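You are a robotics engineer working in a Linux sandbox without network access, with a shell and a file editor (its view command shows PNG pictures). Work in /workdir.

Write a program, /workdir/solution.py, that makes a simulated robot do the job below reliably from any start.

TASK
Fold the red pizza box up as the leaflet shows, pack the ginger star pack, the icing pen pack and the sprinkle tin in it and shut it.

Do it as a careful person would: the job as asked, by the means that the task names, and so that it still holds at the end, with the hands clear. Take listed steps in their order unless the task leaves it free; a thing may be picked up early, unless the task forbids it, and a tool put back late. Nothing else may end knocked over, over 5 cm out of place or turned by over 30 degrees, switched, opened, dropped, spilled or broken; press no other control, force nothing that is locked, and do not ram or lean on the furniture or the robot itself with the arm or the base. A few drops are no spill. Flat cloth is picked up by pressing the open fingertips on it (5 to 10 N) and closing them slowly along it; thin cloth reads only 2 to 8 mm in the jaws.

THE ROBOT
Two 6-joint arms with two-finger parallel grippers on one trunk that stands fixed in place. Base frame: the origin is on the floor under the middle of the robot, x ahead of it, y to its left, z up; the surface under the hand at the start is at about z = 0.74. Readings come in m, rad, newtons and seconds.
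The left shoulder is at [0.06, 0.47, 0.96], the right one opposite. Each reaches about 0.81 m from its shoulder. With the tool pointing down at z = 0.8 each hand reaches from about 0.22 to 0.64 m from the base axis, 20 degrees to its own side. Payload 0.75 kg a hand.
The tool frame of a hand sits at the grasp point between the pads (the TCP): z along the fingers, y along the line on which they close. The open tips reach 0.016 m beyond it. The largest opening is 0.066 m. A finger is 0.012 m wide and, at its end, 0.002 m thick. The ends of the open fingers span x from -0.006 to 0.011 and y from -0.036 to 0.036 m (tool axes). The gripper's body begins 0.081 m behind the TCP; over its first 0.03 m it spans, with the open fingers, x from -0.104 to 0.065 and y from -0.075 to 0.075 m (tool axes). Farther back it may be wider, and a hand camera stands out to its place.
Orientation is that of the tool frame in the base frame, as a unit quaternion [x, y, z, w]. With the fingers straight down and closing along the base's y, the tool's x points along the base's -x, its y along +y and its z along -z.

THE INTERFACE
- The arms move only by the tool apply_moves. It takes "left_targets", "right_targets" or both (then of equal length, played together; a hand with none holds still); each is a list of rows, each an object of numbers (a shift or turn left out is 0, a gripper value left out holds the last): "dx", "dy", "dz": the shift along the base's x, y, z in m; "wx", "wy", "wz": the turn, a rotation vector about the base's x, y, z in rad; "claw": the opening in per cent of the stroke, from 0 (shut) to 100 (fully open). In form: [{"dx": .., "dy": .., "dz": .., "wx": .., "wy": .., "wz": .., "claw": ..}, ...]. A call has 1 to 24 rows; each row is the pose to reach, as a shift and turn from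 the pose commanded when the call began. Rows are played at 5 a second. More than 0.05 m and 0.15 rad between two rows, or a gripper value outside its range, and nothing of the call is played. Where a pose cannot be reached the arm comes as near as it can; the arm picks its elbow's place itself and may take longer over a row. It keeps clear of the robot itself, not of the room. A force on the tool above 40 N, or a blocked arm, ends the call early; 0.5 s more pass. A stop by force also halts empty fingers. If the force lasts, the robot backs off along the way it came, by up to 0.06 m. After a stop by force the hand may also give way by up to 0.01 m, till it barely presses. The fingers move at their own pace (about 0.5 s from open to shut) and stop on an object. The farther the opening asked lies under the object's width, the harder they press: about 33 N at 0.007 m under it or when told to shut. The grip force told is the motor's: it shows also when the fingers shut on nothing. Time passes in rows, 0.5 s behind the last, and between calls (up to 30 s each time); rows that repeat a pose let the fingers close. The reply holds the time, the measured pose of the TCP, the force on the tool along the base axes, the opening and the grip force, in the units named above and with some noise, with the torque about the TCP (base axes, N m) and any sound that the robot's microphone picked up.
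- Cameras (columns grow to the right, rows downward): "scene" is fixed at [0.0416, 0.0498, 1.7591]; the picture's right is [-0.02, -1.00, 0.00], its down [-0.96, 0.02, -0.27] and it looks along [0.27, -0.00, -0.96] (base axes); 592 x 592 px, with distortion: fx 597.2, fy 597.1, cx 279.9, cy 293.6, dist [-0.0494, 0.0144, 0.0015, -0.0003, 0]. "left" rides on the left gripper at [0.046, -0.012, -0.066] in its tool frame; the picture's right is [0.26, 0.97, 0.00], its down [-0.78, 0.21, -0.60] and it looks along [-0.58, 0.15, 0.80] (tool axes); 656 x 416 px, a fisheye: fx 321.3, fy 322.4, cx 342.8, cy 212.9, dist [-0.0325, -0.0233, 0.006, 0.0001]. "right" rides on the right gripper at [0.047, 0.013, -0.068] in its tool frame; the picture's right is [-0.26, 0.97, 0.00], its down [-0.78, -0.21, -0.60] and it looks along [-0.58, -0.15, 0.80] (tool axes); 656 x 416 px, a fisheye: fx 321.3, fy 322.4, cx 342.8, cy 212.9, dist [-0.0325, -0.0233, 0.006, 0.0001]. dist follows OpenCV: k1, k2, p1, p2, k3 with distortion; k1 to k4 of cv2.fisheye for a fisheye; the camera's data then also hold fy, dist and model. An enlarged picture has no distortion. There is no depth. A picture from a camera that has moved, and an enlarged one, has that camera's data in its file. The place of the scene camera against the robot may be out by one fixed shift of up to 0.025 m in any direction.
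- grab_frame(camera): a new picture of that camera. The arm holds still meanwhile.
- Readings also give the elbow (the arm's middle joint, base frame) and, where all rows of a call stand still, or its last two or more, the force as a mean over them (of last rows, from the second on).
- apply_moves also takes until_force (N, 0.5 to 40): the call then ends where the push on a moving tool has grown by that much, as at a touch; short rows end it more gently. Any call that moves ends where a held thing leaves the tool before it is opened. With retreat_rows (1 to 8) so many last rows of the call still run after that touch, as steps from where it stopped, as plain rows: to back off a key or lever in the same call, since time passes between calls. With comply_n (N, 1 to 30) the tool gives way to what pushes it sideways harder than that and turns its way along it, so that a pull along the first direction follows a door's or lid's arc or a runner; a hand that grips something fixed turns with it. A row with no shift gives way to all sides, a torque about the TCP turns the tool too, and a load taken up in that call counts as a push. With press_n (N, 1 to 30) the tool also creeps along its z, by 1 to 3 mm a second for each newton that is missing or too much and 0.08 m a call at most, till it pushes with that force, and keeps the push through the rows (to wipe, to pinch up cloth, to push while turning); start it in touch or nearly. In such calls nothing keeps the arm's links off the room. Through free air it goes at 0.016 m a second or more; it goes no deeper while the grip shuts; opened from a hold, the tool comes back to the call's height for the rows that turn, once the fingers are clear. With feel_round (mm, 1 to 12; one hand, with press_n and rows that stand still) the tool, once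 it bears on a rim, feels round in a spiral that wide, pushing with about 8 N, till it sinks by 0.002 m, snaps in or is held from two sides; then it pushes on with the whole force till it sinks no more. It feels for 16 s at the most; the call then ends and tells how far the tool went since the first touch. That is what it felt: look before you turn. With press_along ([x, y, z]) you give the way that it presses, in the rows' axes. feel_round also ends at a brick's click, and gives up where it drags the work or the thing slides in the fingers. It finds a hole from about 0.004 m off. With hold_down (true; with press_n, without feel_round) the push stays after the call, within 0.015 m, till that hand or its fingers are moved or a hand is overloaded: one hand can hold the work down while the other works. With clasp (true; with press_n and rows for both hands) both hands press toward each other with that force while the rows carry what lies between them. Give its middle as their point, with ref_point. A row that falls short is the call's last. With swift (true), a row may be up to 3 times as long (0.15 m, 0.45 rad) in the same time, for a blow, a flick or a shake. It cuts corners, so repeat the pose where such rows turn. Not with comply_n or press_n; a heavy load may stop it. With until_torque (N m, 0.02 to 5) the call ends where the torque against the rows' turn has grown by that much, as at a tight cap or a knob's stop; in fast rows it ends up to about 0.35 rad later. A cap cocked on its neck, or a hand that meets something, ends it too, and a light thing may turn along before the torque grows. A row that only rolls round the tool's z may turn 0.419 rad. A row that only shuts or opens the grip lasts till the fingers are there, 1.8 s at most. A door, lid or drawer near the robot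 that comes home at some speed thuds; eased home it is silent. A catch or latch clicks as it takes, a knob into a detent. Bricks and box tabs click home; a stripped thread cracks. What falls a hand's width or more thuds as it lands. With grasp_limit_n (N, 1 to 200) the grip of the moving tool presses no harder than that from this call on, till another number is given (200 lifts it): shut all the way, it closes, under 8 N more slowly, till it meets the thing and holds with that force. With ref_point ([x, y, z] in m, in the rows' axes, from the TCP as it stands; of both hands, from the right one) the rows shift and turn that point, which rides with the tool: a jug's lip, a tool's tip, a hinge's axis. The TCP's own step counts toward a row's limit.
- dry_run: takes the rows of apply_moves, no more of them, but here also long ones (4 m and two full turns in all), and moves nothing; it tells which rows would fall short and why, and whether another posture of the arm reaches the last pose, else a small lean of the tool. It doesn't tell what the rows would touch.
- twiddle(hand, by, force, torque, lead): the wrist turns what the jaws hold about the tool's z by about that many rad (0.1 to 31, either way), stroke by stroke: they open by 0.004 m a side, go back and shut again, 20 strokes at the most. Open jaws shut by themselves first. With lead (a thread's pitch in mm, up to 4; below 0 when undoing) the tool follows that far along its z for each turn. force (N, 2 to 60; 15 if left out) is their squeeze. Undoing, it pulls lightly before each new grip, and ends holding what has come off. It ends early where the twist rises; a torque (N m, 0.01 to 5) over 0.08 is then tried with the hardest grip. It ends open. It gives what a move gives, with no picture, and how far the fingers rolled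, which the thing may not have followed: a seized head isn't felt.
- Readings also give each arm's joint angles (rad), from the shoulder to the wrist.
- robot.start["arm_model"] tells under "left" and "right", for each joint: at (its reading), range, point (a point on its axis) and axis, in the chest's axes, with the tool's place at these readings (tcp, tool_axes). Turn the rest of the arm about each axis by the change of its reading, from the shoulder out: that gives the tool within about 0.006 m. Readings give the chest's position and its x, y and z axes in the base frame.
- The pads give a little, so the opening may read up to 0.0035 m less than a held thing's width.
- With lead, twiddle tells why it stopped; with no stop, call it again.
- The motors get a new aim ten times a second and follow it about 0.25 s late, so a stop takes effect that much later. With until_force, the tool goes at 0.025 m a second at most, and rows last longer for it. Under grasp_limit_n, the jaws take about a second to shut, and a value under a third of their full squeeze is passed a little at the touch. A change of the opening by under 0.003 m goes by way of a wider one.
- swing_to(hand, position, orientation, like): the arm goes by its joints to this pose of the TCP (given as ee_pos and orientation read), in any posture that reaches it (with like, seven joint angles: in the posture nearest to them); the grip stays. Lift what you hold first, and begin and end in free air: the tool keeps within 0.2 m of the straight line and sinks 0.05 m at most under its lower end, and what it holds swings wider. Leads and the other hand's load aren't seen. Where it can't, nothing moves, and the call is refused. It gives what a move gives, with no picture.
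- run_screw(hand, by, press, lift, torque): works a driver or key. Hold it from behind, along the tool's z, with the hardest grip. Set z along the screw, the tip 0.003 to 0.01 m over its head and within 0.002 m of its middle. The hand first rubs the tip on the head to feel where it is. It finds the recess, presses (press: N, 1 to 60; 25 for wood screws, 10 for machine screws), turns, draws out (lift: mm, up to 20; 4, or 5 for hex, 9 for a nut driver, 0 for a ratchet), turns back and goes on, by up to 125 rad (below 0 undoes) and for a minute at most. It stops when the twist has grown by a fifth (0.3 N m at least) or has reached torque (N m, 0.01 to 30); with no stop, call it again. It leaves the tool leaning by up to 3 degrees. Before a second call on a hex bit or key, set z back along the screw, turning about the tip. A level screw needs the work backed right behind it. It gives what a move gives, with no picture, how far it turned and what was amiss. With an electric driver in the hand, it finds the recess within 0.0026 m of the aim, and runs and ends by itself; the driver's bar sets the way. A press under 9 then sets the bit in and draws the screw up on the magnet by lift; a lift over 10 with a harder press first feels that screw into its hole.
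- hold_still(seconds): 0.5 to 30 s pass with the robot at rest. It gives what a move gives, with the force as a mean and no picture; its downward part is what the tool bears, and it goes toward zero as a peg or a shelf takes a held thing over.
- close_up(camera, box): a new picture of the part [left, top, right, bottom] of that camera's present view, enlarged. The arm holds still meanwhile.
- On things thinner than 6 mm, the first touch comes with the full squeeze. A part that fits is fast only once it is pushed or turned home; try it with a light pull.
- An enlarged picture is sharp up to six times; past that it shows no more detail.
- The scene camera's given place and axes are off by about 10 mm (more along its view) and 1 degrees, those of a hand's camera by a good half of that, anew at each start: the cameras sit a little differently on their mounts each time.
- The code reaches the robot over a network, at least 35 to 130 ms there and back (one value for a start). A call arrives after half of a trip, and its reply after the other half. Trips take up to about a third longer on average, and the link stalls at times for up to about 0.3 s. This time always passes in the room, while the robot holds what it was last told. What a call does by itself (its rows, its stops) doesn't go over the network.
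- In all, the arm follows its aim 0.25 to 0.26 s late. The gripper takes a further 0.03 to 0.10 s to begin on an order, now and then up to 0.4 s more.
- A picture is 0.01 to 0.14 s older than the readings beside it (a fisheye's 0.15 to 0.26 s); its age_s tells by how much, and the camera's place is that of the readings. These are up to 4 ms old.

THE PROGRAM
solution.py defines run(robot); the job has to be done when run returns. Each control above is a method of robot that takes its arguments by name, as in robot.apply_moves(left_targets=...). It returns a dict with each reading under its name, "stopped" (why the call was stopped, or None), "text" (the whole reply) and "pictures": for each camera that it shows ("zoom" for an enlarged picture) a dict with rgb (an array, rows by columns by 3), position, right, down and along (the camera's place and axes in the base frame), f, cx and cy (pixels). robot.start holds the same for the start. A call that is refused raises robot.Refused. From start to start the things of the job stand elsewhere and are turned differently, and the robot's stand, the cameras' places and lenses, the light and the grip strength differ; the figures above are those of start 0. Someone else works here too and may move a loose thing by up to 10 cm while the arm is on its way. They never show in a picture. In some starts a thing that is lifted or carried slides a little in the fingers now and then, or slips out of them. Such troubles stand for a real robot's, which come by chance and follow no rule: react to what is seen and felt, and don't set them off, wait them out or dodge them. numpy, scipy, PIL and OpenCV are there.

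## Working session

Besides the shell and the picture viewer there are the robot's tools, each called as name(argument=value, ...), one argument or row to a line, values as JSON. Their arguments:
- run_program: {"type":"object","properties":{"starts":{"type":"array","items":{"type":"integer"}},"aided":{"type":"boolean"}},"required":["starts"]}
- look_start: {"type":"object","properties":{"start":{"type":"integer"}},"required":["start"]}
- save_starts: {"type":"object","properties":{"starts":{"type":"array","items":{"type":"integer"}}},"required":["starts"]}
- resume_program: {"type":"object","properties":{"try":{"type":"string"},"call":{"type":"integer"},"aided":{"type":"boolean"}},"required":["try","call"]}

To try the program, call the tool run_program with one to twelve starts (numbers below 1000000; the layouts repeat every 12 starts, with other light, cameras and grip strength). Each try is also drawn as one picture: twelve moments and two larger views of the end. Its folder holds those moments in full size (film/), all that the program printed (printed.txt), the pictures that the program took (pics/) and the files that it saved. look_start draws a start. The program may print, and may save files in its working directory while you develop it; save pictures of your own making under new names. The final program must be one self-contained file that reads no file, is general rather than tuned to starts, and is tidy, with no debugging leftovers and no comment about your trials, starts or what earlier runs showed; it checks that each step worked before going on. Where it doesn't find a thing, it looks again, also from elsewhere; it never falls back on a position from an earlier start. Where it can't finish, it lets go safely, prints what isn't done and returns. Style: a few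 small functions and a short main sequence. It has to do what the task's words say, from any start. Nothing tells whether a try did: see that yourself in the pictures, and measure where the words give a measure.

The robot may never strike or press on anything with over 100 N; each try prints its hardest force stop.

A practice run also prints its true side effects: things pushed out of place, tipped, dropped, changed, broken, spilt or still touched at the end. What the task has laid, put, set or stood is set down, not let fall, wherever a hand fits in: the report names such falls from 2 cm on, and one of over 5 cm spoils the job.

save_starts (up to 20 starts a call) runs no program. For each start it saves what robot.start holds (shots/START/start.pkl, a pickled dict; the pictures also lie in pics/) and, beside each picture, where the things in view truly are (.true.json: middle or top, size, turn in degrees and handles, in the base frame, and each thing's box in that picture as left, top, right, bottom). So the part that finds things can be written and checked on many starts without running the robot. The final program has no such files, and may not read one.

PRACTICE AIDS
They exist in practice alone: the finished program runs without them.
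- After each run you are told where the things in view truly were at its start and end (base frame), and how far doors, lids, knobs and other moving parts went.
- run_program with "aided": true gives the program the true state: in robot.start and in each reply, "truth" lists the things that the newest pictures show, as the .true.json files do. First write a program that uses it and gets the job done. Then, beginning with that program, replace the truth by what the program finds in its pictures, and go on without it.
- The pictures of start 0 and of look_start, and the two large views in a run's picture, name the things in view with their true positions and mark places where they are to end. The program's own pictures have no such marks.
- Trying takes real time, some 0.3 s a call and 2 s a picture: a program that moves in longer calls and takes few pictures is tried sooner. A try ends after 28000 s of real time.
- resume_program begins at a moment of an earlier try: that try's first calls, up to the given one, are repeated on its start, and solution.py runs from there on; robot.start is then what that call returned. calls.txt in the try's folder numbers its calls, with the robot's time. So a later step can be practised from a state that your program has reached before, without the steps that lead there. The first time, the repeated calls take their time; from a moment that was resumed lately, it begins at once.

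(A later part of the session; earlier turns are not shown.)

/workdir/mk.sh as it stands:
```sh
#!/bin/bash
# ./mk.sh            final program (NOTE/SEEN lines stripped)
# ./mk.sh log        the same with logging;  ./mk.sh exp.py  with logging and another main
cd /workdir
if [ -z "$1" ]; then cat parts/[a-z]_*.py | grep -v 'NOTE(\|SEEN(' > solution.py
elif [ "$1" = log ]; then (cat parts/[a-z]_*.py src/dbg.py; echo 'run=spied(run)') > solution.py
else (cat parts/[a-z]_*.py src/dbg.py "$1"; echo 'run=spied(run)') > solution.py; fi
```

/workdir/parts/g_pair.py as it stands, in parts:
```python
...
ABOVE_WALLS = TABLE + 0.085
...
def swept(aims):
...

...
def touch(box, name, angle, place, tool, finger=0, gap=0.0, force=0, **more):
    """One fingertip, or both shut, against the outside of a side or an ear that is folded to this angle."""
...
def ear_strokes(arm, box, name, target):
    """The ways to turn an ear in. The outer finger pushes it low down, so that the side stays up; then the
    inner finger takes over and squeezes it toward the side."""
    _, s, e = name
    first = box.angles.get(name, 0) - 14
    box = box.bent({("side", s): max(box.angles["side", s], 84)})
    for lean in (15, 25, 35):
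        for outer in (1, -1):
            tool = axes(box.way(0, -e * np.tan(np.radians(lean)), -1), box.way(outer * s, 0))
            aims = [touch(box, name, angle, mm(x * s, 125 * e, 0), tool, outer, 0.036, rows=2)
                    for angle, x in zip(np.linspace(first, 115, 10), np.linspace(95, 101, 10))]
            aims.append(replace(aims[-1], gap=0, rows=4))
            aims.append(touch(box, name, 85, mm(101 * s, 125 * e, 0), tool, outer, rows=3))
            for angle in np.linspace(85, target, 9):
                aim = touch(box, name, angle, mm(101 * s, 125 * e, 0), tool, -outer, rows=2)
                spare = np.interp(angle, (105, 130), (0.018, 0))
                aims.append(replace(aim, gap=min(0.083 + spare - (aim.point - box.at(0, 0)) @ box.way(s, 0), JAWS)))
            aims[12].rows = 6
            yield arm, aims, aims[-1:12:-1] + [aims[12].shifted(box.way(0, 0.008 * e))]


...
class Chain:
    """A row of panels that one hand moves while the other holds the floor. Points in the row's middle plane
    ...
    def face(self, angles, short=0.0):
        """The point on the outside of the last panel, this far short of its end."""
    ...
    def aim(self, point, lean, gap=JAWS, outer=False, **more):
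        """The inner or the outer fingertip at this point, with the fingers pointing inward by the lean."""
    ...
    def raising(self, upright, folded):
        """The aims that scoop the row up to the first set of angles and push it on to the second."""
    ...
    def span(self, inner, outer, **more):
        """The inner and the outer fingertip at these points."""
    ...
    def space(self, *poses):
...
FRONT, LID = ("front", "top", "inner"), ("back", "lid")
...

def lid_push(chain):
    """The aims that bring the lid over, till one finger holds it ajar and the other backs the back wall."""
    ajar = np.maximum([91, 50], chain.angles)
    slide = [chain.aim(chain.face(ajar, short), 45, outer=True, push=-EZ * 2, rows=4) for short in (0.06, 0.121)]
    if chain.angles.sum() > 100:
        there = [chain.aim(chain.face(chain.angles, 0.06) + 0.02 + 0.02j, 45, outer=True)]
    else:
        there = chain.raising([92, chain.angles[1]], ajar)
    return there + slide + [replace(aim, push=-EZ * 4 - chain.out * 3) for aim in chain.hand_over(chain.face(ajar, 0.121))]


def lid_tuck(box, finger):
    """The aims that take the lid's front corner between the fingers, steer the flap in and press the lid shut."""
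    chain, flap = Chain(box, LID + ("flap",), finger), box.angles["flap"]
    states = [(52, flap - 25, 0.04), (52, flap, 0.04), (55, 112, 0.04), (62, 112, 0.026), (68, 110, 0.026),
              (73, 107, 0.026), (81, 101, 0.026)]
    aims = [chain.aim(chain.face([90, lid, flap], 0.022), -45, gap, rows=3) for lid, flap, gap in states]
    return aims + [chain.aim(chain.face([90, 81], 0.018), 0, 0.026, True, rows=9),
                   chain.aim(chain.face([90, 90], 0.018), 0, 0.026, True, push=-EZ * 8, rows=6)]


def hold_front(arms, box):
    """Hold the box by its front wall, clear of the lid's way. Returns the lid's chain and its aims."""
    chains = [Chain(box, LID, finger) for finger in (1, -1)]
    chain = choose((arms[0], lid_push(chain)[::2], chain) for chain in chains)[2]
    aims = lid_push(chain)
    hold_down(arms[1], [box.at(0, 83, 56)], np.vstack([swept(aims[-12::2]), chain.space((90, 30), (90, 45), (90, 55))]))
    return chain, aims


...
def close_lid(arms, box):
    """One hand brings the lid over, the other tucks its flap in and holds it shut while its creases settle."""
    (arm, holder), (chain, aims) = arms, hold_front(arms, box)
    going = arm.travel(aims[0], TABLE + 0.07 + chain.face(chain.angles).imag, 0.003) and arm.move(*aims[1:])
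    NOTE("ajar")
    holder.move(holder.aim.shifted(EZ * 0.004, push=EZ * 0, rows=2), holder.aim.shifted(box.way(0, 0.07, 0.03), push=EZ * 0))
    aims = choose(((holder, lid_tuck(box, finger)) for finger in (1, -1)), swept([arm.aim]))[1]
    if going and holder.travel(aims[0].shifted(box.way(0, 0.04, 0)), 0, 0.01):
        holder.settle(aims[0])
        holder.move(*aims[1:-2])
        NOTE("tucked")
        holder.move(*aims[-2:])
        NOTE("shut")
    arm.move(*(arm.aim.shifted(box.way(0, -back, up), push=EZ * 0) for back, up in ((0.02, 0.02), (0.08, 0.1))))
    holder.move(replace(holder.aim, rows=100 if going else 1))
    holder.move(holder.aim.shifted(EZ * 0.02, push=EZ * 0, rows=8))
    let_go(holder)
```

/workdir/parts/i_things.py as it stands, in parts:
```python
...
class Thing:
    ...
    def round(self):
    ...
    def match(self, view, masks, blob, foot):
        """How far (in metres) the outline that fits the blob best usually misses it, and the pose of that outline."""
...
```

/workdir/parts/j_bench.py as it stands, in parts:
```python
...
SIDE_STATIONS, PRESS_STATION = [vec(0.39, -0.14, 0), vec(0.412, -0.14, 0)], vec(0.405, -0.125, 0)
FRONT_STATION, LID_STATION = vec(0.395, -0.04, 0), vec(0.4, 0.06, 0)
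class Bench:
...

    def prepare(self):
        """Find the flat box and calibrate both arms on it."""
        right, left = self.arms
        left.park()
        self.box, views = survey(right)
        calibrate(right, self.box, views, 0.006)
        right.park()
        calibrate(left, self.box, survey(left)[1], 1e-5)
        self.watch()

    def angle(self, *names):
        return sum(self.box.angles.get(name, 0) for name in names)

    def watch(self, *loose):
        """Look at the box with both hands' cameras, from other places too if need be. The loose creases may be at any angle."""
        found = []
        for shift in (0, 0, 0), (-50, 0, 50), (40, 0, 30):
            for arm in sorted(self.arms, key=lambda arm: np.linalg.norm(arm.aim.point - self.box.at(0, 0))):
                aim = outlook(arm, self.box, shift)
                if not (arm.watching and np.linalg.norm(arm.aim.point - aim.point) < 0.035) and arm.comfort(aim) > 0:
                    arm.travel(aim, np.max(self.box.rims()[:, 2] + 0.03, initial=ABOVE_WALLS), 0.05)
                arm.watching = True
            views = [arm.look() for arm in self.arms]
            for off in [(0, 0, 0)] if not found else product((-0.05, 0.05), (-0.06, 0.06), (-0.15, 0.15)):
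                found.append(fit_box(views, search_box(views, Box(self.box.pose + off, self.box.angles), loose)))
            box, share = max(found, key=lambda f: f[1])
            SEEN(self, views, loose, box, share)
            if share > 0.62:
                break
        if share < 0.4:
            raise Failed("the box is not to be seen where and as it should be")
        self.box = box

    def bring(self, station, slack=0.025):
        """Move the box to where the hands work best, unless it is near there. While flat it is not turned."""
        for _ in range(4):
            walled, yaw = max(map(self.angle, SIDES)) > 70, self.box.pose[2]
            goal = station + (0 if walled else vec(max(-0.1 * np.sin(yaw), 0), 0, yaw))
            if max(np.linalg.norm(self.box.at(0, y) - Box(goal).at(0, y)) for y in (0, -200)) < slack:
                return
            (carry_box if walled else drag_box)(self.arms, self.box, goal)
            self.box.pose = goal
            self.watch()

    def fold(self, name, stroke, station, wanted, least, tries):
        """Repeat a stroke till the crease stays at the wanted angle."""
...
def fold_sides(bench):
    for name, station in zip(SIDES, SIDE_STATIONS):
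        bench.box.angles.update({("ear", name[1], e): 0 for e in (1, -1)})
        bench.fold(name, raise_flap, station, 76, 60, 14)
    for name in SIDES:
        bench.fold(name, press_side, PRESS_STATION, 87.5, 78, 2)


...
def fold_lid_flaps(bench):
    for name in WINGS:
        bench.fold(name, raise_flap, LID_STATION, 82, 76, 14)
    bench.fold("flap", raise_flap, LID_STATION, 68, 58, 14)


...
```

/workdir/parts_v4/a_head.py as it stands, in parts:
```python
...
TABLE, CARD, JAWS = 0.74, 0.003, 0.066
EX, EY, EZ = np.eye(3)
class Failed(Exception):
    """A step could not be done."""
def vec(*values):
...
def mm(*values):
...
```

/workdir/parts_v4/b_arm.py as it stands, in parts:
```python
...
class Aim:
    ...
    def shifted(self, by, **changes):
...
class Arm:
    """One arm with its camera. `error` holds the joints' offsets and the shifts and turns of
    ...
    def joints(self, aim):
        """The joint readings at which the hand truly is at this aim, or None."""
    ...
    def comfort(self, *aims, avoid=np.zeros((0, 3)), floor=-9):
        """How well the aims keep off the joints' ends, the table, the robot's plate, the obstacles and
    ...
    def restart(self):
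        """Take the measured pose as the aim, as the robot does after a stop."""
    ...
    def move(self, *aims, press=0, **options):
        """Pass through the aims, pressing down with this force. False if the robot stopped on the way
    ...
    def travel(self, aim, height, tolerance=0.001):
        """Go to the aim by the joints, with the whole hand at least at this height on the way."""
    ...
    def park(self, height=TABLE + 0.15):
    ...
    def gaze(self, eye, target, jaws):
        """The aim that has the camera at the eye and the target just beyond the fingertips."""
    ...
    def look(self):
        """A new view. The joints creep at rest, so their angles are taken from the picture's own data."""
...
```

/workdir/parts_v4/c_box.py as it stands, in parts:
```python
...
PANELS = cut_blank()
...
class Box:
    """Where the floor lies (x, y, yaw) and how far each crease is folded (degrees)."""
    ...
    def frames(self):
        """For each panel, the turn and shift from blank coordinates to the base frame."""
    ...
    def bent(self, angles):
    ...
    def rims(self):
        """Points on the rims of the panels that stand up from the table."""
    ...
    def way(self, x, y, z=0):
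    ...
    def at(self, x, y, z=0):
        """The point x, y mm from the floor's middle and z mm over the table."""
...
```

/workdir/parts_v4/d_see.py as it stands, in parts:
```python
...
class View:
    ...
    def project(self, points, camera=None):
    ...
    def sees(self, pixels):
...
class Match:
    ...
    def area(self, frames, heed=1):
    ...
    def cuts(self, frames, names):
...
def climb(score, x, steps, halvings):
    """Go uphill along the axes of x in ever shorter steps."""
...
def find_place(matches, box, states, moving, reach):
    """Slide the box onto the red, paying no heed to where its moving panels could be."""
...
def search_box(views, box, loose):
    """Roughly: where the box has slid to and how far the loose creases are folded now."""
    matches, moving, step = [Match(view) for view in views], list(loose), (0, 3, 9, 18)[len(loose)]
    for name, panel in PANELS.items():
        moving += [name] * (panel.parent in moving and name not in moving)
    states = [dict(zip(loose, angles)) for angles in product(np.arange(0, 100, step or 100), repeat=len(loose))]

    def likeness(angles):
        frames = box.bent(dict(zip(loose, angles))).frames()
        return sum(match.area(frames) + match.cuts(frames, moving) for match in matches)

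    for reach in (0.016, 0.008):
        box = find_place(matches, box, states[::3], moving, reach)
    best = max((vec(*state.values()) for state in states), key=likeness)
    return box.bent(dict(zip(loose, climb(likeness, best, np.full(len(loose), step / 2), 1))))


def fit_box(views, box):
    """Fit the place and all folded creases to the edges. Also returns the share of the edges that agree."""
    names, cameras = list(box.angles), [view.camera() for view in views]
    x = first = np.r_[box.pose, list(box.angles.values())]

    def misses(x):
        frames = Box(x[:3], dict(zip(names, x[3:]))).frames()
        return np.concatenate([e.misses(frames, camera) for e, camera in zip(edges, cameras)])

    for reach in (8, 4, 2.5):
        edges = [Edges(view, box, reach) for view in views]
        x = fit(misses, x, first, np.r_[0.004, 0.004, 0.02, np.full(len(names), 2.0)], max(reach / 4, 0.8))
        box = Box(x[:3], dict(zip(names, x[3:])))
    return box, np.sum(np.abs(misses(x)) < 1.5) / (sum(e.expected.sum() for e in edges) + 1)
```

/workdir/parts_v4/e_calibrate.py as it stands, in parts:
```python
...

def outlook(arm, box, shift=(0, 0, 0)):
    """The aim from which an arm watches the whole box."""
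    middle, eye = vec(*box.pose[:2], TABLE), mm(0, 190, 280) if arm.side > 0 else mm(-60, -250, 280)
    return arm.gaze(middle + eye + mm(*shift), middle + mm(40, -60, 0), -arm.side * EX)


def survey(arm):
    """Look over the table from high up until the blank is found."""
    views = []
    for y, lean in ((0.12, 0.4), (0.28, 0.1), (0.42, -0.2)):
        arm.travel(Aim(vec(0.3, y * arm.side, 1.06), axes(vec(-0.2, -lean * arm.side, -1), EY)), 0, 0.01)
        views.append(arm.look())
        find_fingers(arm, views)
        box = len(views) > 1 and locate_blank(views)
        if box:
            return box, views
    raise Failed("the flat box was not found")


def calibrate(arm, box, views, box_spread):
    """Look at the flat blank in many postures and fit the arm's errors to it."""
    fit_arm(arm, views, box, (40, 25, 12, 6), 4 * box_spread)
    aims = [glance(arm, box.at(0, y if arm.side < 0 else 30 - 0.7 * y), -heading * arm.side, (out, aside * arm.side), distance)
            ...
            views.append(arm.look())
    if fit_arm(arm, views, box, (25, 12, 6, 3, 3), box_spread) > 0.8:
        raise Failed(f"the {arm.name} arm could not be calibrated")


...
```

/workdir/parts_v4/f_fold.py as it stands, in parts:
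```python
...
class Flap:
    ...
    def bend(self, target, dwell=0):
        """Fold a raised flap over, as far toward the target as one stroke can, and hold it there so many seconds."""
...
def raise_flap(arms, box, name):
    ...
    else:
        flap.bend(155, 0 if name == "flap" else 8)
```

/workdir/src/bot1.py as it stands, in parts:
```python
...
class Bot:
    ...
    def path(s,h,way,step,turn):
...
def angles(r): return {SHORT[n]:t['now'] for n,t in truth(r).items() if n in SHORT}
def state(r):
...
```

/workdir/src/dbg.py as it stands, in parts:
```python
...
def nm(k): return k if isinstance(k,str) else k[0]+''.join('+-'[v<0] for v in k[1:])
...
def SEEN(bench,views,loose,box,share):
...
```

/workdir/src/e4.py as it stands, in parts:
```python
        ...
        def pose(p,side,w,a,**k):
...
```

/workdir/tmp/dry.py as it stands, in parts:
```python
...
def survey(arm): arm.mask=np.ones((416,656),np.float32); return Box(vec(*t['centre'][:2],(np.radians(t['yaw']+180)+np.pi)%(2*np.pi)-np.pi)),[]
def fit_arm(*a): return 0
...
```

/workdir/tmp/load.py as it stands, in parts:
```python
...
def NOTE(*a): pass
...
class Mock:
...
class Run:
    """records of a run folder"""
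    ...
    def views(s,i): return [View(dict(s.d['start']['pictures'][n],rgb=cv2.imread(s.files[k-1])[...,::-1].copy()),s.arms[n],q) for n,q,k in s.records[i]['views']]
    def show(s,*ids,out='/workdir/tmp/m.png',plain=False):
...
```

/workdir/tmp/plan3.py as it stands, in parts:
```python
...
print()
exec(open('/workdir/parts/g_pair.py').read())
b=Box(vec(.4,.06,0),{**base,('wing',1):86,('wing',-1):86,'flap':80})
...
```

```bash
cd /workdir; cp -r parts parts_v5
python3 - <<'E'
import re
p='parts/g_pair.py'; s=open(p).read()
s=s.replace('''    first = box.angles.get(name, 0) - 14
''','''    angles = np.linspace(box.angles[name] - 14 if box.angles[name] > 30 else -58, 115, 12)
''')
s=s.replace('''            aims = [touch(box, name, angle, mm(x * s, 125 * e, 0), tool, outer, 0.036, rows=2)
                    for angle, x in zip(np.linspace(first, 115, 10), np.linspace(95, 101, 10))]
''','''            aims = [touch(box, name, angle, mm(x * s, 125 * e, 0), tool, outer, gap, rows=2)
                    for angle, x, gap in zip(angles, np.linspace(95, 101, 12), np.interp(angles, (-58, 20), (JAWS, 0.036)))]
''')
s=s.replace('''            aims[12].rows = 6
            yield arm, aims, aims[-1:12:-1] + [aims[12].shifted(box.way(0, 0.008 * e))]''','''            aims[14].rows = 6
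            yield arm, aims, aims[-1:14:-1] + [aims[14].shifted(box.way(0, 0.008 * e))]''')
a=s.index('def lid_push'); b=s.index('def lid_tuck')
s=s[:a]+'''def lid_push(chain):
    """The aims that raise the lid by its end and then slide down its outside, till the lower finger
    backs the back wall and the upper one holds the lid ajar. The wings pass only over an upright wall."""
    if chain.angles.sum() > 95:
        there = [chain.aim(chain.face(chain.angles, 0.1) + 0.02, 75, 0.05, True)]
    else:
        there = chain.raising([92, 0], [92, 8])
        there += [chain.aim(chain.face([92, 8], 0.018), 85, outer=True), chain.aim(chain.face([92, 8], 0.1), 80, 0.05, True, rows=8)]
    behind, push = complex(0.002, 0.043), -EZ * 2 - chain.out * 5
    return there + [chain.aim(behind, 68, 0.05, True, push=push, rows=12), chain.aim(behind, 68, 0.05, True, push=push, rows=6),
                    chain.span(chain.face([91, 52], 0.121), behind, push=push - EZ * 2, rows=10)]


'''+s[b:]
s=s.replace("swept(aims[-12::2]), chain.space((90, 30)","swept(aims[-3:]), chain.space((90, 30)")
s=s.replace("lid_push(chain)[::2], chain)","lid_push(chain), chain)")
s=s.replace('''0.003) and arm.move(*aims[1:])
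    NOTE("ajar")''','''0.003)
    for part in (aims[1:-5], aims[-5:-4], aims[-4:-3], aims[-3:-1], aims[-1:]) if len(aims) > 9 else (aims[1:],):
        going = going and arm.move(*part)
        NOTE("ajar")''')
open(p,'w').write(s)
p='parts/f_fold.py'; s=open(p).read()
s=s.replace('''flap.bend(155, 0 if name == "flap" else 8)''','''flap.bend(163 if name[0] == "wing" else 155, 0 if name == "flap" else 8)''')
open(p,'w').write(s)
p='parts/j_bench.py'; s=open(p).read()
s=s.replace("bench.fold(name, raise_flap, LID_STATION, 82, 76, 14)","bench.fold(name, raise_flap, LID_STATION, 80, 70, 14)\n        bench.fold(name, raise_flap, LID_STATION, 88.5, 82, 3)")
open(p,'w').write(s)
E
cat > tmp/plan4.py <<'E'
import sys; sys.path.insert(0,'/workdir/tmp')
from load import *
m=Mock(1); R,L=Arm(m,'right'),Arm(m,'left'); R.other,L.other=L,R
A={**{('side',s):90 for s in(1,-1)},**{('ear',s,e):90 for s in(1,-1) for e in(1,-1)},'front':90,'top':90,'inner':90,('wing',1):90,('wing',-1):90,'flap':80}
for st in((16,0),(44,21),(80,50)):
  for dx in(0,.02,-.02):
    box=Box(LID_STATION+vec(dx,0,0),{**A,'back':st[0],'lid':st[1]})
    for f in(1,-1):
        c=Chain(box,LID,f); aims=lid_push(c); print(st,dx,f,round(R.comfort(*aims),2),[round(R.comfort(a),1) for a in aims[::6]+aims[-5:]])
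E
python3 tmp/plan4.py
```

```text
(16, 0) 0 1 1.2 [1.2, 1.2, 1.2, 1.2, 1.2, 1.2, 1.2, 1.2, 1.2, 1.2, 1.2, 1.2]
(16, 0) 0 -1 -9 [np.float64(0.3), np.float64(1.0), np.float64(-0.1), np.float64(0.0), np.float64(0.7), np.float64(0.8), 1.2, 1.2, 1.2, 1.2, 1.2, np.float64(0.4)]
(16, 0) 0.02 1 1.2 [1.2, 1.2, 1.2, 1.2, 1.2, 1.2, 1.2, 1.2, 1.2, 1.2, 1.2, 1.2]
(16, 0) 0.02 -1 -9 [np.float64(0.2), np.float64(0.9), np.float64(-0.1), np.float64(0.1), np.float64(0.7), np.float64(0.8), 1.2, 1.2, 1.2, 1.2, 1.2, np.float64(0.2)]
(16, 0) -0.02 1 1.2 [1.2, 1.2, 1.2, 1.2, 1.2, 1.2, 1.2, 1.2, 1.2, 1.2, 1.2, 1.2]
(16, 0) -0.02 -1 -9 [np.float64(0.4), np.float64(1.1), np.float64(-0.0), np.float64(0.0), np.float64(0.7), np.float64(0.8), 1.2, 1.2, 1.2, 1.2, 1.2, np.float64(0.5)]
(44, 21) 0 1 1.2 [1.2, 1.2, 1.2, 1.2, 1.2, 1.2, 1.2, 1.2, 1.2, 1.2, 1.2, 1.2]
(44, 21) 0 -1 -9 [np.float64(0.7), np.float64(-0.3), np.float64(0.1), np.float64(0.4), np.float64(0.7), np.float64(0.8), 1.2, 1.2, 1.2, 1.2, 1.2, np.float64(0.4)]
(44, 21) 0.02 1 1.2 [1.2, 1.2, 1.2, 1.2, 1.2, 1.2, 1.2, 1.2, 1.2, 1.2, 1.2, 1.2]
(44, 21) 0.02 -1 -9 [np.float64(0.7), np.float64(-0.3), np.float64(0.1), np.float64(0.4), np.float64(0.7), np.float64(0.8), 1.2, 1.2, 1.2, 1.2, 1.2, np.float64(0.2)]
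(44, 21) -0.02 1 1.2 [1.2, 1.2, 1.2, 1.2, 1.2, 1.2, 1.2, 1.2, 1.2, 1.2, 1.2, 1.2]
(44, 21) -0.02 -1 -9 [np.float64(0.8), np.float64(-0.3), np.float64(0.1), np.float64(0.4), np.float64(0.7), np.float64(0.8), 1.2, 1.2, 1.2, 1.2, 1.2, np.float64(0.5)]
(80, 50) 0 1 1.2 [1.2, 1.2, 1.2, 1.2, 1.2]
(80, 50) 0 -1 0.38 [1.2, 1.2, 1.2, 1.2, np.float64(0.4)]
(80, 50) 0.02 1 1.2 [1.2, 1.2, 1.2, 1.2, 1.2]
(80, 50) 0.02 -1 0.21 [1.2, 1.2, 1.2, 1.2, np.float64(0.2)]
(80, 50) -0.02 1 1.2 [1.2, 1.2, 1.2, 1.2, 1.2]
(80, 50) -0.02 -1 0.55 [1.2, 1.2, 1.2, 1.2, np.float64(0.5)]
```

```bash
cd /workdir; cat > tmp/view1.py <<'E'
import sys; sys.path.insert(0,'/workdir/tmp')
from load import *
runs=[Run('050_start%d'%s) for s in(26,52,29,23,27,48)]
A={**{('side',s):90 for s in(1,-1)},**{('ear',s,e):-25 for s in(1,-1) for e in(1,-1)}}
def vis(r,name,eye,tgt,st,A):
    arm=r.arms[name]; box=Box(st,A); mid=vec(*st[:2],TABLE); aim=arm.gaze(mid+mm(*eye),mid+mm(*tgt),-arm.side*EX)
    v=r.views(0)[name=='left']; v.q=arm.joints(aim); fr=box.frames()
    if v.q is None: return [-9]*7
    return [arm.comfort(aim)]+[v.sees(v.project(PANELS[n].rim@fr[n][0].T+fr[n][1])).mean() for n in(('ear',1,1),('ear',-1,1),('ear',1,-1),('ear',-1,-1),'inner','flap')]
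for name,opts in(('left',[((0,190,280),(40,-60,0)),((0,190,280),(60,-20,0)),((0,190,320),(60,-20,0)),((0,230,300),(50,-30,0)),((0,250,300),(50,-20,0)),((20,230,300),(45,-20,0)),((0,200,300),(50,0,0)),((0,230,330),(50,-40,0))]),('right',[((-60,-250,280),(40,-60,0)),((-60,-250,280),(20,-60,0)),((-60,-250,310),(20,-50,0)),((-40,-250,280),(30,-60,0))])):
    for eye,tgt in opts:
        print(name,eye,tgt,np.min([vis(r,name,eye,tgt,FRONT_STATION,A) for r in runs],0).round(2),[round(min(vis(r,name,eye,tgt,st,A)[0] for r in runs[:2]),1) for st in(SIDE_STATIONS[1],LID_STATION)])
E
python3 tmp/view1.py; python3 -c "
import sys; sys.path.insert(0,'tmp')
from load import *
r=Run('050_start52'); r.show(59,60)"
```

```text
left (0, 190, 280) (40, -60, 0) [1.2  0.49 1.   1.   1.   1.   1.  ] [1.2, 1.2]
left (0, 190, 280) (60, -20, 0) [1.2  0.82 0.57 1.   1.   1.   0.84] [np.float64(1.1), 1.2]
left (0, 190, 320) (60, -20, 0) [1.2  1.   1.   1.   1.   1.   0.75] [np.float64(1.2), 1.2]
left (0, 230, 300) (50, -30, 0) [1.2  0.73 1.   1.   1.   1.   1.  ] [1.2, 1.2]
left (0, 250, 300) (50, -20, 0) [1.2  0.73 1.   1.   1.   1.   1.  ] [1.2, 1.2]
left (20, 230, 300) (45, -20, 0) [1.2  0.78 1.   1.   1.   1.   1.  ] [1.2, 1.2]
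left (0, 200, 300) (50, 0, 0) [1.2  0.71 0.88 1.   1.   1.   0.34] [1.2, 1.2]
left (0, 230, 330) (50, -40, 0) [1.2  0.98 1.   1.   1.   1.   1.  ] [1.2, 1.2]
right (-60, -250, 280) (40, -60, 0) [1.05 0.86 1.   0.43 0.47 1.   0.64] [1.2, 1.2]
right (-60, -250, 280) (20, -60, 0) [1.12 0.78 1.   0.27 0.92 1.   0.66] [1.2, 1.2]
right (-60, -250, 310) (20, -50, 0) [1.2  1.   1.   0.08 1.   1.   0.81] [1.2, 1.2]
right (-40, -250, 280) (30, -60, 0) [1.2  0.76 1.   0.27 0.67 1.   0.59] [1.2, 1.2]
```

View /workdir/tmp/m.png

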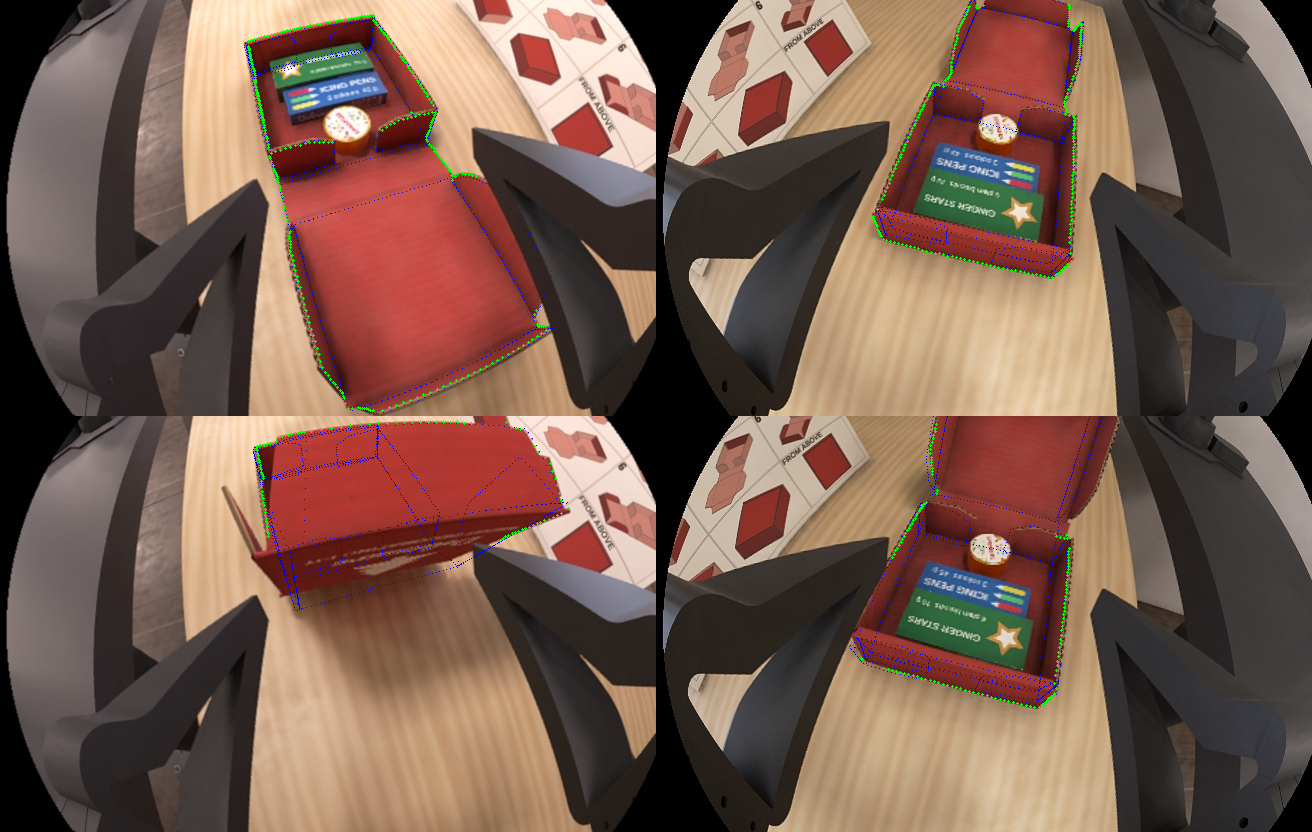

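```bash
cd /workdir; python3 - <<'E'
p='parts/e_calibrate.py'; s=open(p).read()
a=s.index('def outlook'); b=s.index('def survey')
s=s[:a]+'''def outlook(arm, box, shift=(0, 0, 0), tall=False):
    """The aim from which an arm watches the whole box; from higher up if its lid may be standing."""
    middle, eye = vec(*box.pose[:2], TABLE + 0.05 * tall), mm(0, 230, 330) if arm.side > 0 else mm(-60, -250, 280)
    eye = eye + tall * (mm(-60, -30, 80) if arm.side < 0 else mm(0, 0, 20))
    return arm.gaze(middle + eye + mm(*shift), middle + mm(45 + 5 * arm.side, -50 + 10 * arm.side, 0), -arm.side * EX)


'''+s[b:]
open(p,'w').write(s)
p='parts/j_bench.py'; s=open(p).read()
s=s.replace('''        found = []
        for shift''','''        found, tall = [], "lid" in loose or self.angle("back") > 25
        for shift''')
s=s.replace("aim = outlook(arm, self.box, shift)","aim = outlook(arm, self.box, shift, tall)")
s=s.replace("np.max(self.box.rims()[:, 2] + 0.03, initial=ABOVE_WALLS)","TABLE + 0.24 if tall else ABOVE_WALLS")
s=s.replace('''        bench.fold(name, press_side, PRESS_STATION, 87.5, 78, 2)''','''        bench.box.angles.update({("ear", name[1], e): -20 for e in (1, -1)})
        bench.fold(name, press_side, PRESS_STATION, 87.5, 78, 2)''')
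open(p,'w').write(s)
p='parts/d_see.py'; s=open(p).read()
a=s.index('    states = [dict(zip(loose'); b=s.index('def fit_box')
s=s[:a]+'''    ranges = [np.arange(-48 if name[0] == "ear" else 0, 100, step) for name in loose]
    states = [dict(zip(loose, angles)) for angles in product(*ranges)]

    def likeness(angles):
        frames = box.bent(dict(zip(loose, angles))).frames()
        return sum(match.area(frames) + match.cuts(frames, moving) for match in matches)

    for reach in (0.016, 0.008):
        box = find_place(matches, box, states[::3], moving, reach)
    for _ in range(2 if len(loose) == 2 else 1):
        best = max((vec(*state.values()) for state in states), key=likeness)
        box = box.bent(dict(zip(loose, climb(likeness, best, np.full(len(loose), step / 2), 1))))
        if len(loose) == 2:
            box = find_place(matches, box, [], [], 0.008)
    return box


'''+s[b:]
open(p,'w').write(s)
E
cat > tmp/bench5.py <<'E'
import sys; sys.path.insert(0,'/workdir/tmp')
from load import *
kind=sys.argv[1]
for f in sys.argv[2:]:
    r=Run(f); out=[]
    for i,c in enumerate(r.records):
        if 'box' not in c or not c['loose'] or not any(kind in nm(k) for k in c['loose']): continue
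        T=c['true'][1]; A=dict(c['before'][1])
        for k in A:
            if k not in c['loose'] and k[0]=='ear' and T.get(k,0)<10: A[k]=-20
            if k not in c['loose'] and k[0] in('side','ear') and abs(A[k]-T.get(k,0))>15 and T.get(k,0)>10: A[k]=T[k]
        if kind=='ear': A[c['loose'][0]]=-20
        V=r.views(i); box,q=fit_box(V,search_box(V,Box(c['before'][0],A),c['loose']))
        out.append('#%d q%.2f %s '%(i,q,((box.pose-c['true'][0])*vec(1e3,1e3,57.3)).round().astype(int) if kind!='ear' else '')+' '.join('%s %.0f/%.0f'%(nm(k),box.angles[k],T[k]) for k in c['loose']))
    print(f,'; '.join(out),flush=True)
E
(python3 tmp/bench5.py ear 050_start{48,54,55,33,26,34,52} > tmp/o1.txt &  python3 tmp/bench5.py lid 050_start{52,29,23,27,26} > tmp/o2.txt; wait); cat tmp/o1.txt tmp/o2.txt
```

```text
050_start48 #16 q0.90  ear+- 90/89; #17 q0.92  ear-- -18/-17; #19 q0.91  ear-- -19/-18; #20 q0.93  ear-- -18/-18; #22 q0.92  ear-- -18/-18
050_start54 #17 q0.85  ear+- 90/89; #18 q0.88  ear-- -32/-26; #19 q0.91  ear-- -46/-45; #21 q0.92  ear-- -41/-42; #23 q0.93  ear-- -39/-40
050_start55 #23 q0.83  ear+- -36/-38; #25 q0.89  ear+- 92/92; #26 q0.90  ear-- -23/-20; #27 q0.92  ear-- -27/-26; #29 q0.90  ear-- -27/-26; #31 q0.90  ear-- -28/-20
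050_start33 #23 q0.82  ear+- -34/-35; #24 q0.83  ear+- -36/-38; #26 q0.80  ear+- -38/-40; #27 q0.83  ear+- -33/-35
050_start26 #20 q0.84  ear+- 90/88; #21 q0.87  ear-- -26/-21; #23 q0.87  ear-- 93/93; #24 q0.89  ear++ -24/-24; #25 q0.91  ear++ -22/-23; #26 q0.89  ear-+ -24/-21; #28 q0.90  ear-+ 94/91
050_start34 #18 q0.90  ear+- 90/90; #19 q0.94  ear-- -18/-17; #20 q0.92  ear-- -18/-17; #22 q0.94  ear-- -25/-23; #23 q0.94  ear-- -18/-17
050_start52 #15 q0.91  ear+- 90/90; #16 q0.93  ear-- -25/-21; #18 q0.90  ear-- 91/90; #19 q0.92  ear++ -18/-16; #20 q0.91  ear++ 95/92; #21 q0.92  ear-+ -22/-20; #22 q0.93  ear-+ 94/91
050_start52 #59 q0.89 [ 1 -2  0] back 15/16 lid 0/-1; #60 q0.84 [-1 -3  0] back 48/44 lid 18/21; #61 q0.81 [ 0 -3  0] back 46/44 lid 19/21; #62 q0.84 [-1 -3  0] back 49/44 lid 16/21
050_start29 #71 q0.84 [ 1 -3  0] back 12/16 lid 5/-1; #72 q0.73 [ 1 -2  0] back 42/45 lid 26/20; #73 q0.76 [ 1 -2  0] back 32/45 lid 38/20; #74 q0.88 [ 1 -2  0] back 50/45 lid 14/20
050_start23 #63 q0.86 [ 2 -2  0] back 11/16 lid 5/-1; #64 q0.80 [ 4 -2  0] back 44/37 lid 12/21; #65 q0.62 [ 6 -2  0] back 36/38 lid 26/23; #66 q0.89 [ 3 -1 -1] back 39/38 lid 22/23; #67 q0.85 [ 4 -2  0] back 35/38 lid 28/23; #68 q0.73 [ 2 -2  0] back 34/50 lid 37/25; #70 q0.80 [ 2 -2  0] back 38/38 lid 25/24; #71 q0.85 [ 2 -2  0] back 41/38 lid 21/24; #73 q0.78 [ 2 -3  0] back 36/38 lid 28/24
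050_start27 #56 q0.87 [ 0 -2  0] back 11/15 lid 4/-1; #57 q0.80 [ 1 -3  0] back 53/36 lid 3/23; #58 q0.81 [ 2 -3  0] back 39/38 lid 25/24; #59 q0.83 [ 2 -3  0] back 38/38 lid 25/24; #61 q0.88 [ 2 -2  0] back 38/38 lid 26/24; #62 q0.67 [ 4 -3  0] back 12/38 lid 61/24; #64 q0.75 [ 1 -2  0] back 46/43 lid 23/25
050_start26 #73 q0.81 [ 0 -3  0] back 12/16 lid 3/-1; #74 q0.72 [-2 -3  0] back 91/90 lid 90/90
```

```bash
cd /workdir; grep -h '#0 ' runs/050_start*/log.txt | cut -c1-60 | tr '\n' ';'; python3 - <<'E'
p='parts/j_bench.py'; s=open(p).read()
a=s.index('    def prepare'); b=s.index('    def angle')
s=s[:a]+'''    def prepare(self):
        """Find the flat box and calibrate both arms on it, till their cameras agree on where it is."""
        right, left = self.arms
        for _ in range(3):
            left.park()
            self.box, views = survey(right)
            if calibrate(right, self.box, views, 0.006):
                right.park()
                if calibrate(left, self.box, survey(left)[1], 1e-5) and self.see() > 0.7:
                    return
            right.error, left.error = np.zeros((2, 18))
            right.restart()
            left.restart()
        raise Failed("the arms could not be calibrated")

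'''+s[b:]
a=s.index('    def watch'); b=s.index('    def bring')
s=s[:a]+'''    def see(self, *loose):
        """Look at the box with both hands' cameras, from other places too if need be; the loose creases may
        be at any angle. Returns the share of its edges that were found."""
        found, tall = [], "lid" in loose or self.angle("back") > 25
        for shift in (0, 0, 0), (-50, 0, 50), (40, 0, 30):
            for arm in sorted(self.arms, key=lambda arm: np.linalg.norm(arm.aim.point - self.box.at(0, 0))):
                aim = outlook(arm, self.box, shift, tall)
                if not (arm.watching and np.linalg.norm(arm.aim.point - aim.point) < 0.035) and arm.comfort(aim) > 0:
                    arm.travel(aim, TABLE + 0.24 if tall else ABOVE_WALLS, 0.05)
                arm.watching = True
            views = [arm.look() for arm in self.arms]
            for off in [(0, 0, 0)] if not found else product((-0.05, 0.05), (-0.06, 0.06), (-0.15, 0.15)):
                found.append(fit_box(views, search_box(views, Box(self.box.pose + off, self.box.angles), loose)))
            box, share = max(found, key=lambda f: f[1])
            SEEN(self, views, loose, box, share)
            if share > 0.62:
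                break
        self.box = box
        return share

    def watch(self, *loose):
        if self.see(*loose) < 0.4:
            raise Failed("the box is not to be seen where and as it should be")

'''+s[b:]
open(p,'w').write(s)
p='parts/e_calibrate.py'; s=open(p).read()
s=s.replace('''    if fit_arm(arm, views, box, (25, 12, 6, 3, 3), box_spread) > 0.8:
        raise Failed(f"the {arm.name} arm could not be calibrated")
''','''    return fit_arm(arm, views, box, (25, 12, 6, 3, 3), box_spread) < 0.8
''').replace('''fit the arm's errors to it."""''','''fit the arm's errors to it. True if they explain the views."""''')
open(p,'w').write(s)
E
./mk.sh log; python3 tmp/dry.py 1 2>&1 | grep -v '^raise\|^  ' | cut -c1-100 | tail -22;  python3 tmp/dry.py 4 2>&1 | grep -A2 'NEAR\|EXC\|Trace' | head
```

```text
 => #0 t168 q0.97 366 -56 37  | T  | err  ; => #0 t160 q0.99 406 -39 21  | T  | err  ; => #0 t166 q0.99 389 -44 30  | T  | err  ; => #0 t156 q0.98 440 -78 -21  | T  | err  ; => #0 t164 q0.96 424 2 3  | T  | err  ; => #0 t154 q0.99 394 -52 5  | T  | err  ; => #0 t144 q0.95 318 -45 1  | T  | err  ; => #0 t151 q0.98 494 -23 1  | T  | err  ; => #0 t153 q0.99 464 -8 -22  | T  | err  ; => #0 t154 q0.98 443 -70 -11  | T  | err  ; [saw 1] [saw 1] [lies 169 257 234 360]
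transfer
 [saw 1] [lies -57 57 -6 46]
nudge
 [saw 1] [lies -57 57 14 66]
pack icing pen pack => #38 t1492 q0.90 400 60 0 
 [saw 1] [saw 1] [lies 63 119 242 356]
transfer
 [saw 1] [lies -55 55 -44 -6]
nudge
 [saw 1] [lies -55 55 -24 13]
pack sprinkle tin => #41 t1593 q0.90 400 60 0 
 [saw 1] [saw 1] [lies -109 -63 171 217]
transfer
 [saw 1] [lies -23 23 -79 -33]lift_lid [c 0.6]
close_lid
close_lid
close_lid
The box is folded, packed and shut.

END t2009 real22    
785 calls 2009.0999999999947
press_side side- <NEAR 12> <NEAR 12>
     insist 9  | r [-45  25  27] e[0 0 0] w0 G0 F[1 1 0] <NEAR 12> <NEAR 12>
     swept  | r [-45  25  27] e[0 0 0] w0 G0 F[1 1 0] => #8 t370 q0.90 390 -140 1 side-=88
press_side side+ <NEAR 13> <NEAR 13>
     insist 9  | r [45 25 27] e[0 0 0] w0 G0 F[1 1 0] <NEAR 13> <NEAR 13>
     swept  | r [45 25 27] e[0 0 0] w0 G0 F[1 1 0] => #9 t414 q0.90 390 -140 1 side+=88
carry_box => #10 t437 q0.90 395 -40 0 
--
     front  | l [ 0 69 46] e[0 0 0] w38 G7 F[0 0 0] <NEAR 7>
     front  | l [ 0 72 31] e[0 0 0] w31 G7 F[0 0 0] <NEAR 12>
```

```bash
cd /workdir; sed -i 's/self.see() > 0.7:/self.see() > 0.8:/' parts/j_bench.py; ./mk.sh log; python3 -m py_compile solution.py && echo ok
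```

```text
ok
```

run_program(
  starts=[60,61,62,63,64,65,66,67,69,70,71],
  aided=true,
)

```text
start 60: the program ran to its end; ended at 2557 s after 1189 calls; force stops 0; side effects: none; picture: runs/051_start60/film.png
truly, at the start (base frame, m): red pizza box middle [0.315, -0.044, 0.741], turned -179.0 degrees; ginger star pack middle [0.548, 0.277, 0.753], turned -11.0 degrees; red pizza box inside top [0.315, -0.046, 0.743], turned -179.0 degrees; icing pen pack middle [0.316, 0.277, 0.75], turned -98.0 degrees; sprinkle tin middle [0.231, 0.228, 0.753], turned -39.0 degrees; red pizza box left side middle [0.423, -0.041, 0.741], turned to -0.0 degrees (shut 90.0, open 0.0); red pizza box back wall middle [0.317, -0.157, 0.741], turned to -0.0 degrees (shut 90.0, open 0.0); red pizza box front wall middle [0.312, 0.069, 0.741], turned to -0.0 degrees (shut 90.0, open 0.0); red pizza box left back ear middle [0.425, -0.154, 0.741], turned to 0.0 degrees (shut 90.0, open 0.0); red pizza box right side middle [0.206, -0.046, 0.741], turned to -0.0 degrees (shut 90.0, open 0.0); red pizza box left front ear middle [0.42, 0.071, 0.741], turned to -0.0 degrees (shut 90.0, open 0.0); red pizza box wall top middle [0.311, 0.099, 0.741], turned to -0.0 degrees (shut 90.0, open 0.0); red pizza box right back ear middle [0.209, -0.159, 0.741], turned to 0.0 degrees (shut 90.0, open 0.0); red pizza box inner wall middle [0.311, 0.129, 0.741], turned to -0.0 degrees (shut 90.0, open 0.0); red pizza box right front ear middle [0.204, 0.066, 0.741], turned to -0.0 degrees (shut 90.0, open 0.0); red pizza box lid middle [0.32, -0.265, 0.741], turned to 0.0 degrees (shut 90.0, open 0.0)
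truly, at the end (base frame, m): red pizza box middle [0.399, 0.077, 0.741], turned -179.0 degrees; red pizza box inside top [0.399, 0.075, 0.743], turned -179.0 degrees; red pizza box wall top middle [0.397, 0.16, 0.795], turned to 89.8 degrees (shut 90.0, open 0.0); red pizza box front wall middle [0.397, 0.164, 0.768], turned to 89.5 degrees (shut 90.0, open 0.0); red pizza box lid flap middle [0.397, 0.152, 0.775], turned to 88.1 degrees (shut 90.0, open 0.0); red pizza box inner wall middle [0.397, 0.156, 0.768], turned to 89.5 degrees (shut 90.0, open 0.0); red pizza box right lid wing middle [0.323, 0.071, 0.775], turned to 91.8 degrees (shut 90.0, open 0.0); red pizza box right side middle [0.318, 0.075, 0.768], turned to 90.1 degrees (shut 90.0, open 0.0); red pizza box lid middle [0.399, 0.07, 0.796], turned to 91.5 degrees (shut 90.0, open 0.0); red pizza box left side middle [0.481, 0.079, 0.768], turned to 90.0 degrees (shut 90.0, open 0.0)
truly, parts that move: red pizza box left side turns from 90 (shut) to 0 (open) degrees: -0 at the start, -0 to 159.6 on the way, 90 at the end; red pizza box back wall turns from 90 (shut) to 0 (open) degrees: -0 at the start, -0.4 to 90.7 on the way, 87.5 at the end; red pizza box front wall turns from 90 (shut) to 0 (open) degrees: -0 at the start, -0.1 to 90.5 on the way, 89.5 at the end; red pizza box left back ear turns from 90 (shut) to 0 (open) degrees: 0 at the start, -68.7 to 161 on the way, 89.5 at the end; red pizza box right side turns from 90 (shut) to 0 (open) degrees: -0 at the start, -0 to 153 on the way, 90.1 at the end; red pizza box left front ear turns from 90 (shut) to 0 (open) degrees: -0 at the start, -68.4 to 164.2 on the way, 89.6 at the end; red pizza box wall top turns from 90 (shut) to 0 (open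) degrees: -0 at the start, -0.2 to 89.9 on the way, 89.8 at the end; red pizza box right back ear turns from 90 (shut) to 0 (open) degrees: 0 at the start, -47 to 163.7 on the way, 89.5 at the end
The box is folded, packed and shut.

start 61: the program ran to its end; ended at 2969 s after 1303 calls; force stops 2, the hardest at 44 N; side effects: none; picture: runs/051_start61/film.png
truly, at the start (base frame, m): red pizza box middle [0.404, -0.022, 0.741], turned -171.0 degrees; ginger star pack middle [0.613, 0.357, 0.753], turned 110.0 degrees; red pizza box inside top [0.404, -0.024, 0.743], turned -171.0 degrees; icing pen pack middle [0.491, 0.359, 0.75], turned -100.0 degrees; sprinkle tin middle [0.314, 0.254, 0.753], turned 58.0 degrees; red pizza box right side middle [0.297, -0.039, 0.741], turned to -0.0 degrees (shut 90.0, open 0.0); red pizza box right front ear middle [0.279, 0.072, 0.741], turned to -0.0 degrees (shut 90.0, open 0.0); red pizza box front wall middle [0.386, 0.09, 0.741], turned to -0.0 degrees (shut 90.0, open 0.0); red pizza box wall top middle [0.381, 0.119, 0.741], turned to -0.0 degrees (shut 90.0, open 0.0); red pizza box right back ear middle [0.315, -0.15, 0.741], turned to 0.0 degrees (shut 90.0, open 0.0); red pizza box inner wall middle [0.376, 0.148, 0.741], turned to -0.0 degrees (shut 90.0, open 0.0); red pizza box back wall middle [0.422, -0.134, 0.741], turned to -0.0 degrees (shut 90.0, open 0.0); red pizza box left side middle [0.511, -0.005, 0.741], turned to -0.0 degrees (shut 90.0, open 0.0); red pizza box left front ear middle [0.492, 0.106, 0.741], turned to -0.0 degrees (shut 90.0, open 0.0); red pizza box right lid wing middle [0.343, -0.259, 0.741], turned to 0.0 degrees (shut 90.0, open 0.0); red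 pizza box left back ear middle [0.528, -0.116, 0.741], turned to 0.0 degrees (shut 90.0, open 0.0)
truly, at the end (base frame, m): red pizza box middle [0.397, 0.075, 0.741], turned -176.0 degrees; ginger star pack middle [0.394, 0.112, 0.756], turned -176.0 degrees; red pizza box inside top [0.397, 0.073, 0.743], turned -176.0 degrees; icing pen pack middle [0.398, 0.067, 0.753], turned -176.0 degrees; sprinkle tin middle [0.4, 0.014, 0.756], turned -75.0 degrees; red pizza box lid flap middle [0.415, -0.201, 0.847], turned to 75.4 degrees (shut 90.0, open 0.0); red pizza box right lid wing middle [0.334, -0.134, 0.806], turned to 93.2 degrees (shut 90.0, open 0.0); red pizza box wall top middle [0.391, 0.158, 0.795], turned to 89.9 degrees (shut 90.0, open 0.0); red pizza box front wall middle [0.391, 0.162, 0.768], turned to 89.5 degrees (shut 90.0, open 0.0); red pizza box inner wall middle [0.391, 0.154, 0.768], turned to 89.4 degrees (shut 90.0, open 0.0); red pizza box lid middle [0.41, -0.135, 0.786], turned to 23.4 degrees (shut 90.0, open 0.0); red pizza box left front ear middle [0.443, 0.162, 0.768], turned to 89.6 degrees (shut 90.0, open 0.0); red pizza box left lid wing middle [0.487, -0.123, 0.806], turned to 90.4 degrees (shut 90.0, open 0.0); red pizza box right side middle [0.315, 0.07, 0.768], turned to 90.6 degrees (shut 90.0, open 0.0); red pizza box left side middle [0.478, 0.08, 0.768], turned to 90.7 degrees (shut 90.0, open 0.0)
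truly, parts that move: red pizza box right side turns from 90 (shut) to 0 (open) degrees: -0 at the start, -0 to 154.3 on the way, 90.6 at the end; red pizza box right front ear turns from 90 (shut) to 0 (open) degrees: -0 at the start, -51.6 to 164.4 on the way, 89.6 at the end; red pizza box front wall turns from 90 (shut) to 0 (open) degrees: -0 at the start, -0.1 to 90.5 on the way, 89.5 at the end; red pizza box wall top turns from 90 (shut) to 0 (open) degrees: -0 at the start, -0.2 to 98.4 on the way, 89.9 at the end; red pizza box right back ear turns from 90 (shut) to 0 (open) degrees: 0 at the start, -52 to 164.9 on the way, 90.1 at the end; red pizza box inner wall turns from 90 (shut) to 0 (open) degrees: -0 at the start, -0.2 to 116.7 on the way, 89.4 at the end; red pizza box back wall turns from 90 (shut) to 0 (open) degrees: -0 at the start, -0.6 to 48.1 on the way, 5.5 at the end; red pizza box left side turns from 90 (shut) to 0 (open) degrees: -0 at the start, -0 to 155.9 on the way, 90.7 at the end
Stopped, because the lid does not stay shut. Not done: shutting the lid.

start 62: the program ran to its end; ended at 3110 s after 1345 calls; force stops 1, the hardest at 40 N; side effects: none; picture: runs/051_start62/film.png
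truly, at the start (base frame, m): red pizza box middle [0.4, -0.038, 0.742], turned -159.0 degrees; ginger star pack middle [0.544, 0.254, 0.753], turned 81.0 degrees; red pizza box inside top [0.4, -0.04, 0.743], turned -159.0 degrees; icing pen pack middle [0.452, 0.254, 0.75], turned -88.0 degrees; sprinkle tin middle [0.369, 0.246, 0.753], turned 172.0 degrees; red pizza box left front ear middle [0.46, 0.105, 0.741], turned to 0.0 degrees (shut 90.0, open 0.0); red pizza box right side middle [0.299, -0.077, 0.742], turned to 0.0 degrees (shut 90.0, open 0.0); red pizza box right front ear middle [0.259, 0.028, 0.741], turned to 0.0 degrees (shut 90.0, open 0.0); red pizza box inner wall middle [0.338, 0.123, 0.741], turned to 0.0 degrees (shut 90.0, open 0.0); red pizza box wall top middle [0.349, 0.095, 0.741], turned to 0.0 degrees (shut 90.0, open 0.0); red pizza box front wall middle [0.359, 0.067, 0.741], turned to 0.0 degrees (shut 90.0, open 0.0); red pizza box right back ear middle [0.339, -0.182, 0.742], turned to 0.0 degrees (shut 90.0, open 0.0); red pizza box back wall middle [0.44, -0.144, 0.742], turned to -0.0 degrees (shut 90.0, open 0.0); red pizza box left side middle [0.501, 0.0, 0.742], turned to 0.0 degrees (shut 90.0, open 0.0); red pizza box right lid wing middle [0.389, -0.283, 0.742], turned to 0.0 degrees (shut 90.0, open 0.0); red pizza box left back ear middle [0.541, -0.105, 0.742], turned to 0.0 degrees (shut 90.0, open 0.0)
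truly, at the end (base frame, m): red pizza box middle [0.403, 0.07, 0.741], turned -178.0 degrees; ginger star pack middle [0.397, 0.109, 0.756], turned 3.0 degrees; red pizza box inside top [0.403, 0.068, 0.743], turned -178.0 degrees; icing pen pack middle [0.4, 0.061, 0.753], turned -178.0 degrees; sprinkle tin middle [0.402, 0.013, 0.756], turned 38.0 degrees; red pizza box lid flap middle [0.412, -0.202, 0.843], turned to 84.8 degrees (shut 90.0, open 0.0); red pizza box right lid wing middle [0.332, -0.136, 0.803], turned to 89.0 degrees (shut 90.0, open 0.0); red pizza box wall top middle [0.4, 0.153, 0.795], turned to 89.0 degrees (shut 90.0, open 0.0); red pizza box front wall middle [0.4, 0.157, 0.768], turned to 89.5 degrees (shut 90.0, open 0.0); red pizza box lid middle [0.41, -0.141, 0.783], turned to 28.1 degrees (shut 90.0, open 0.0); red pizza box inner wall middle [0.4, 0.149, 0.768], turned to 90.2 degrees (shut 90.0, open 0.0); red pizza box left front ear middle [0.452, 0.155, 0.768], turned to 89.6 degrees (shut 90.0, open 0.0); red pizza box left lid wing middle [0.485, -0.131, 0.803], turned to 94.0 degrees (shut 90.0, open 0.0); red pizza box right side middle [0.321, 0.067, 0.768], turned to 89.2 degrees (shut 90.0, open 0.0); red pizza box left side middle [0.484, 0.073, 0.768], turned to 90.6 degrees (shut 90.0, open 0.0); red pizza box right back ear middle [0.353, -0.016, 0.768], turned to 88.6 degrees (shut 90.0, open 0.0)
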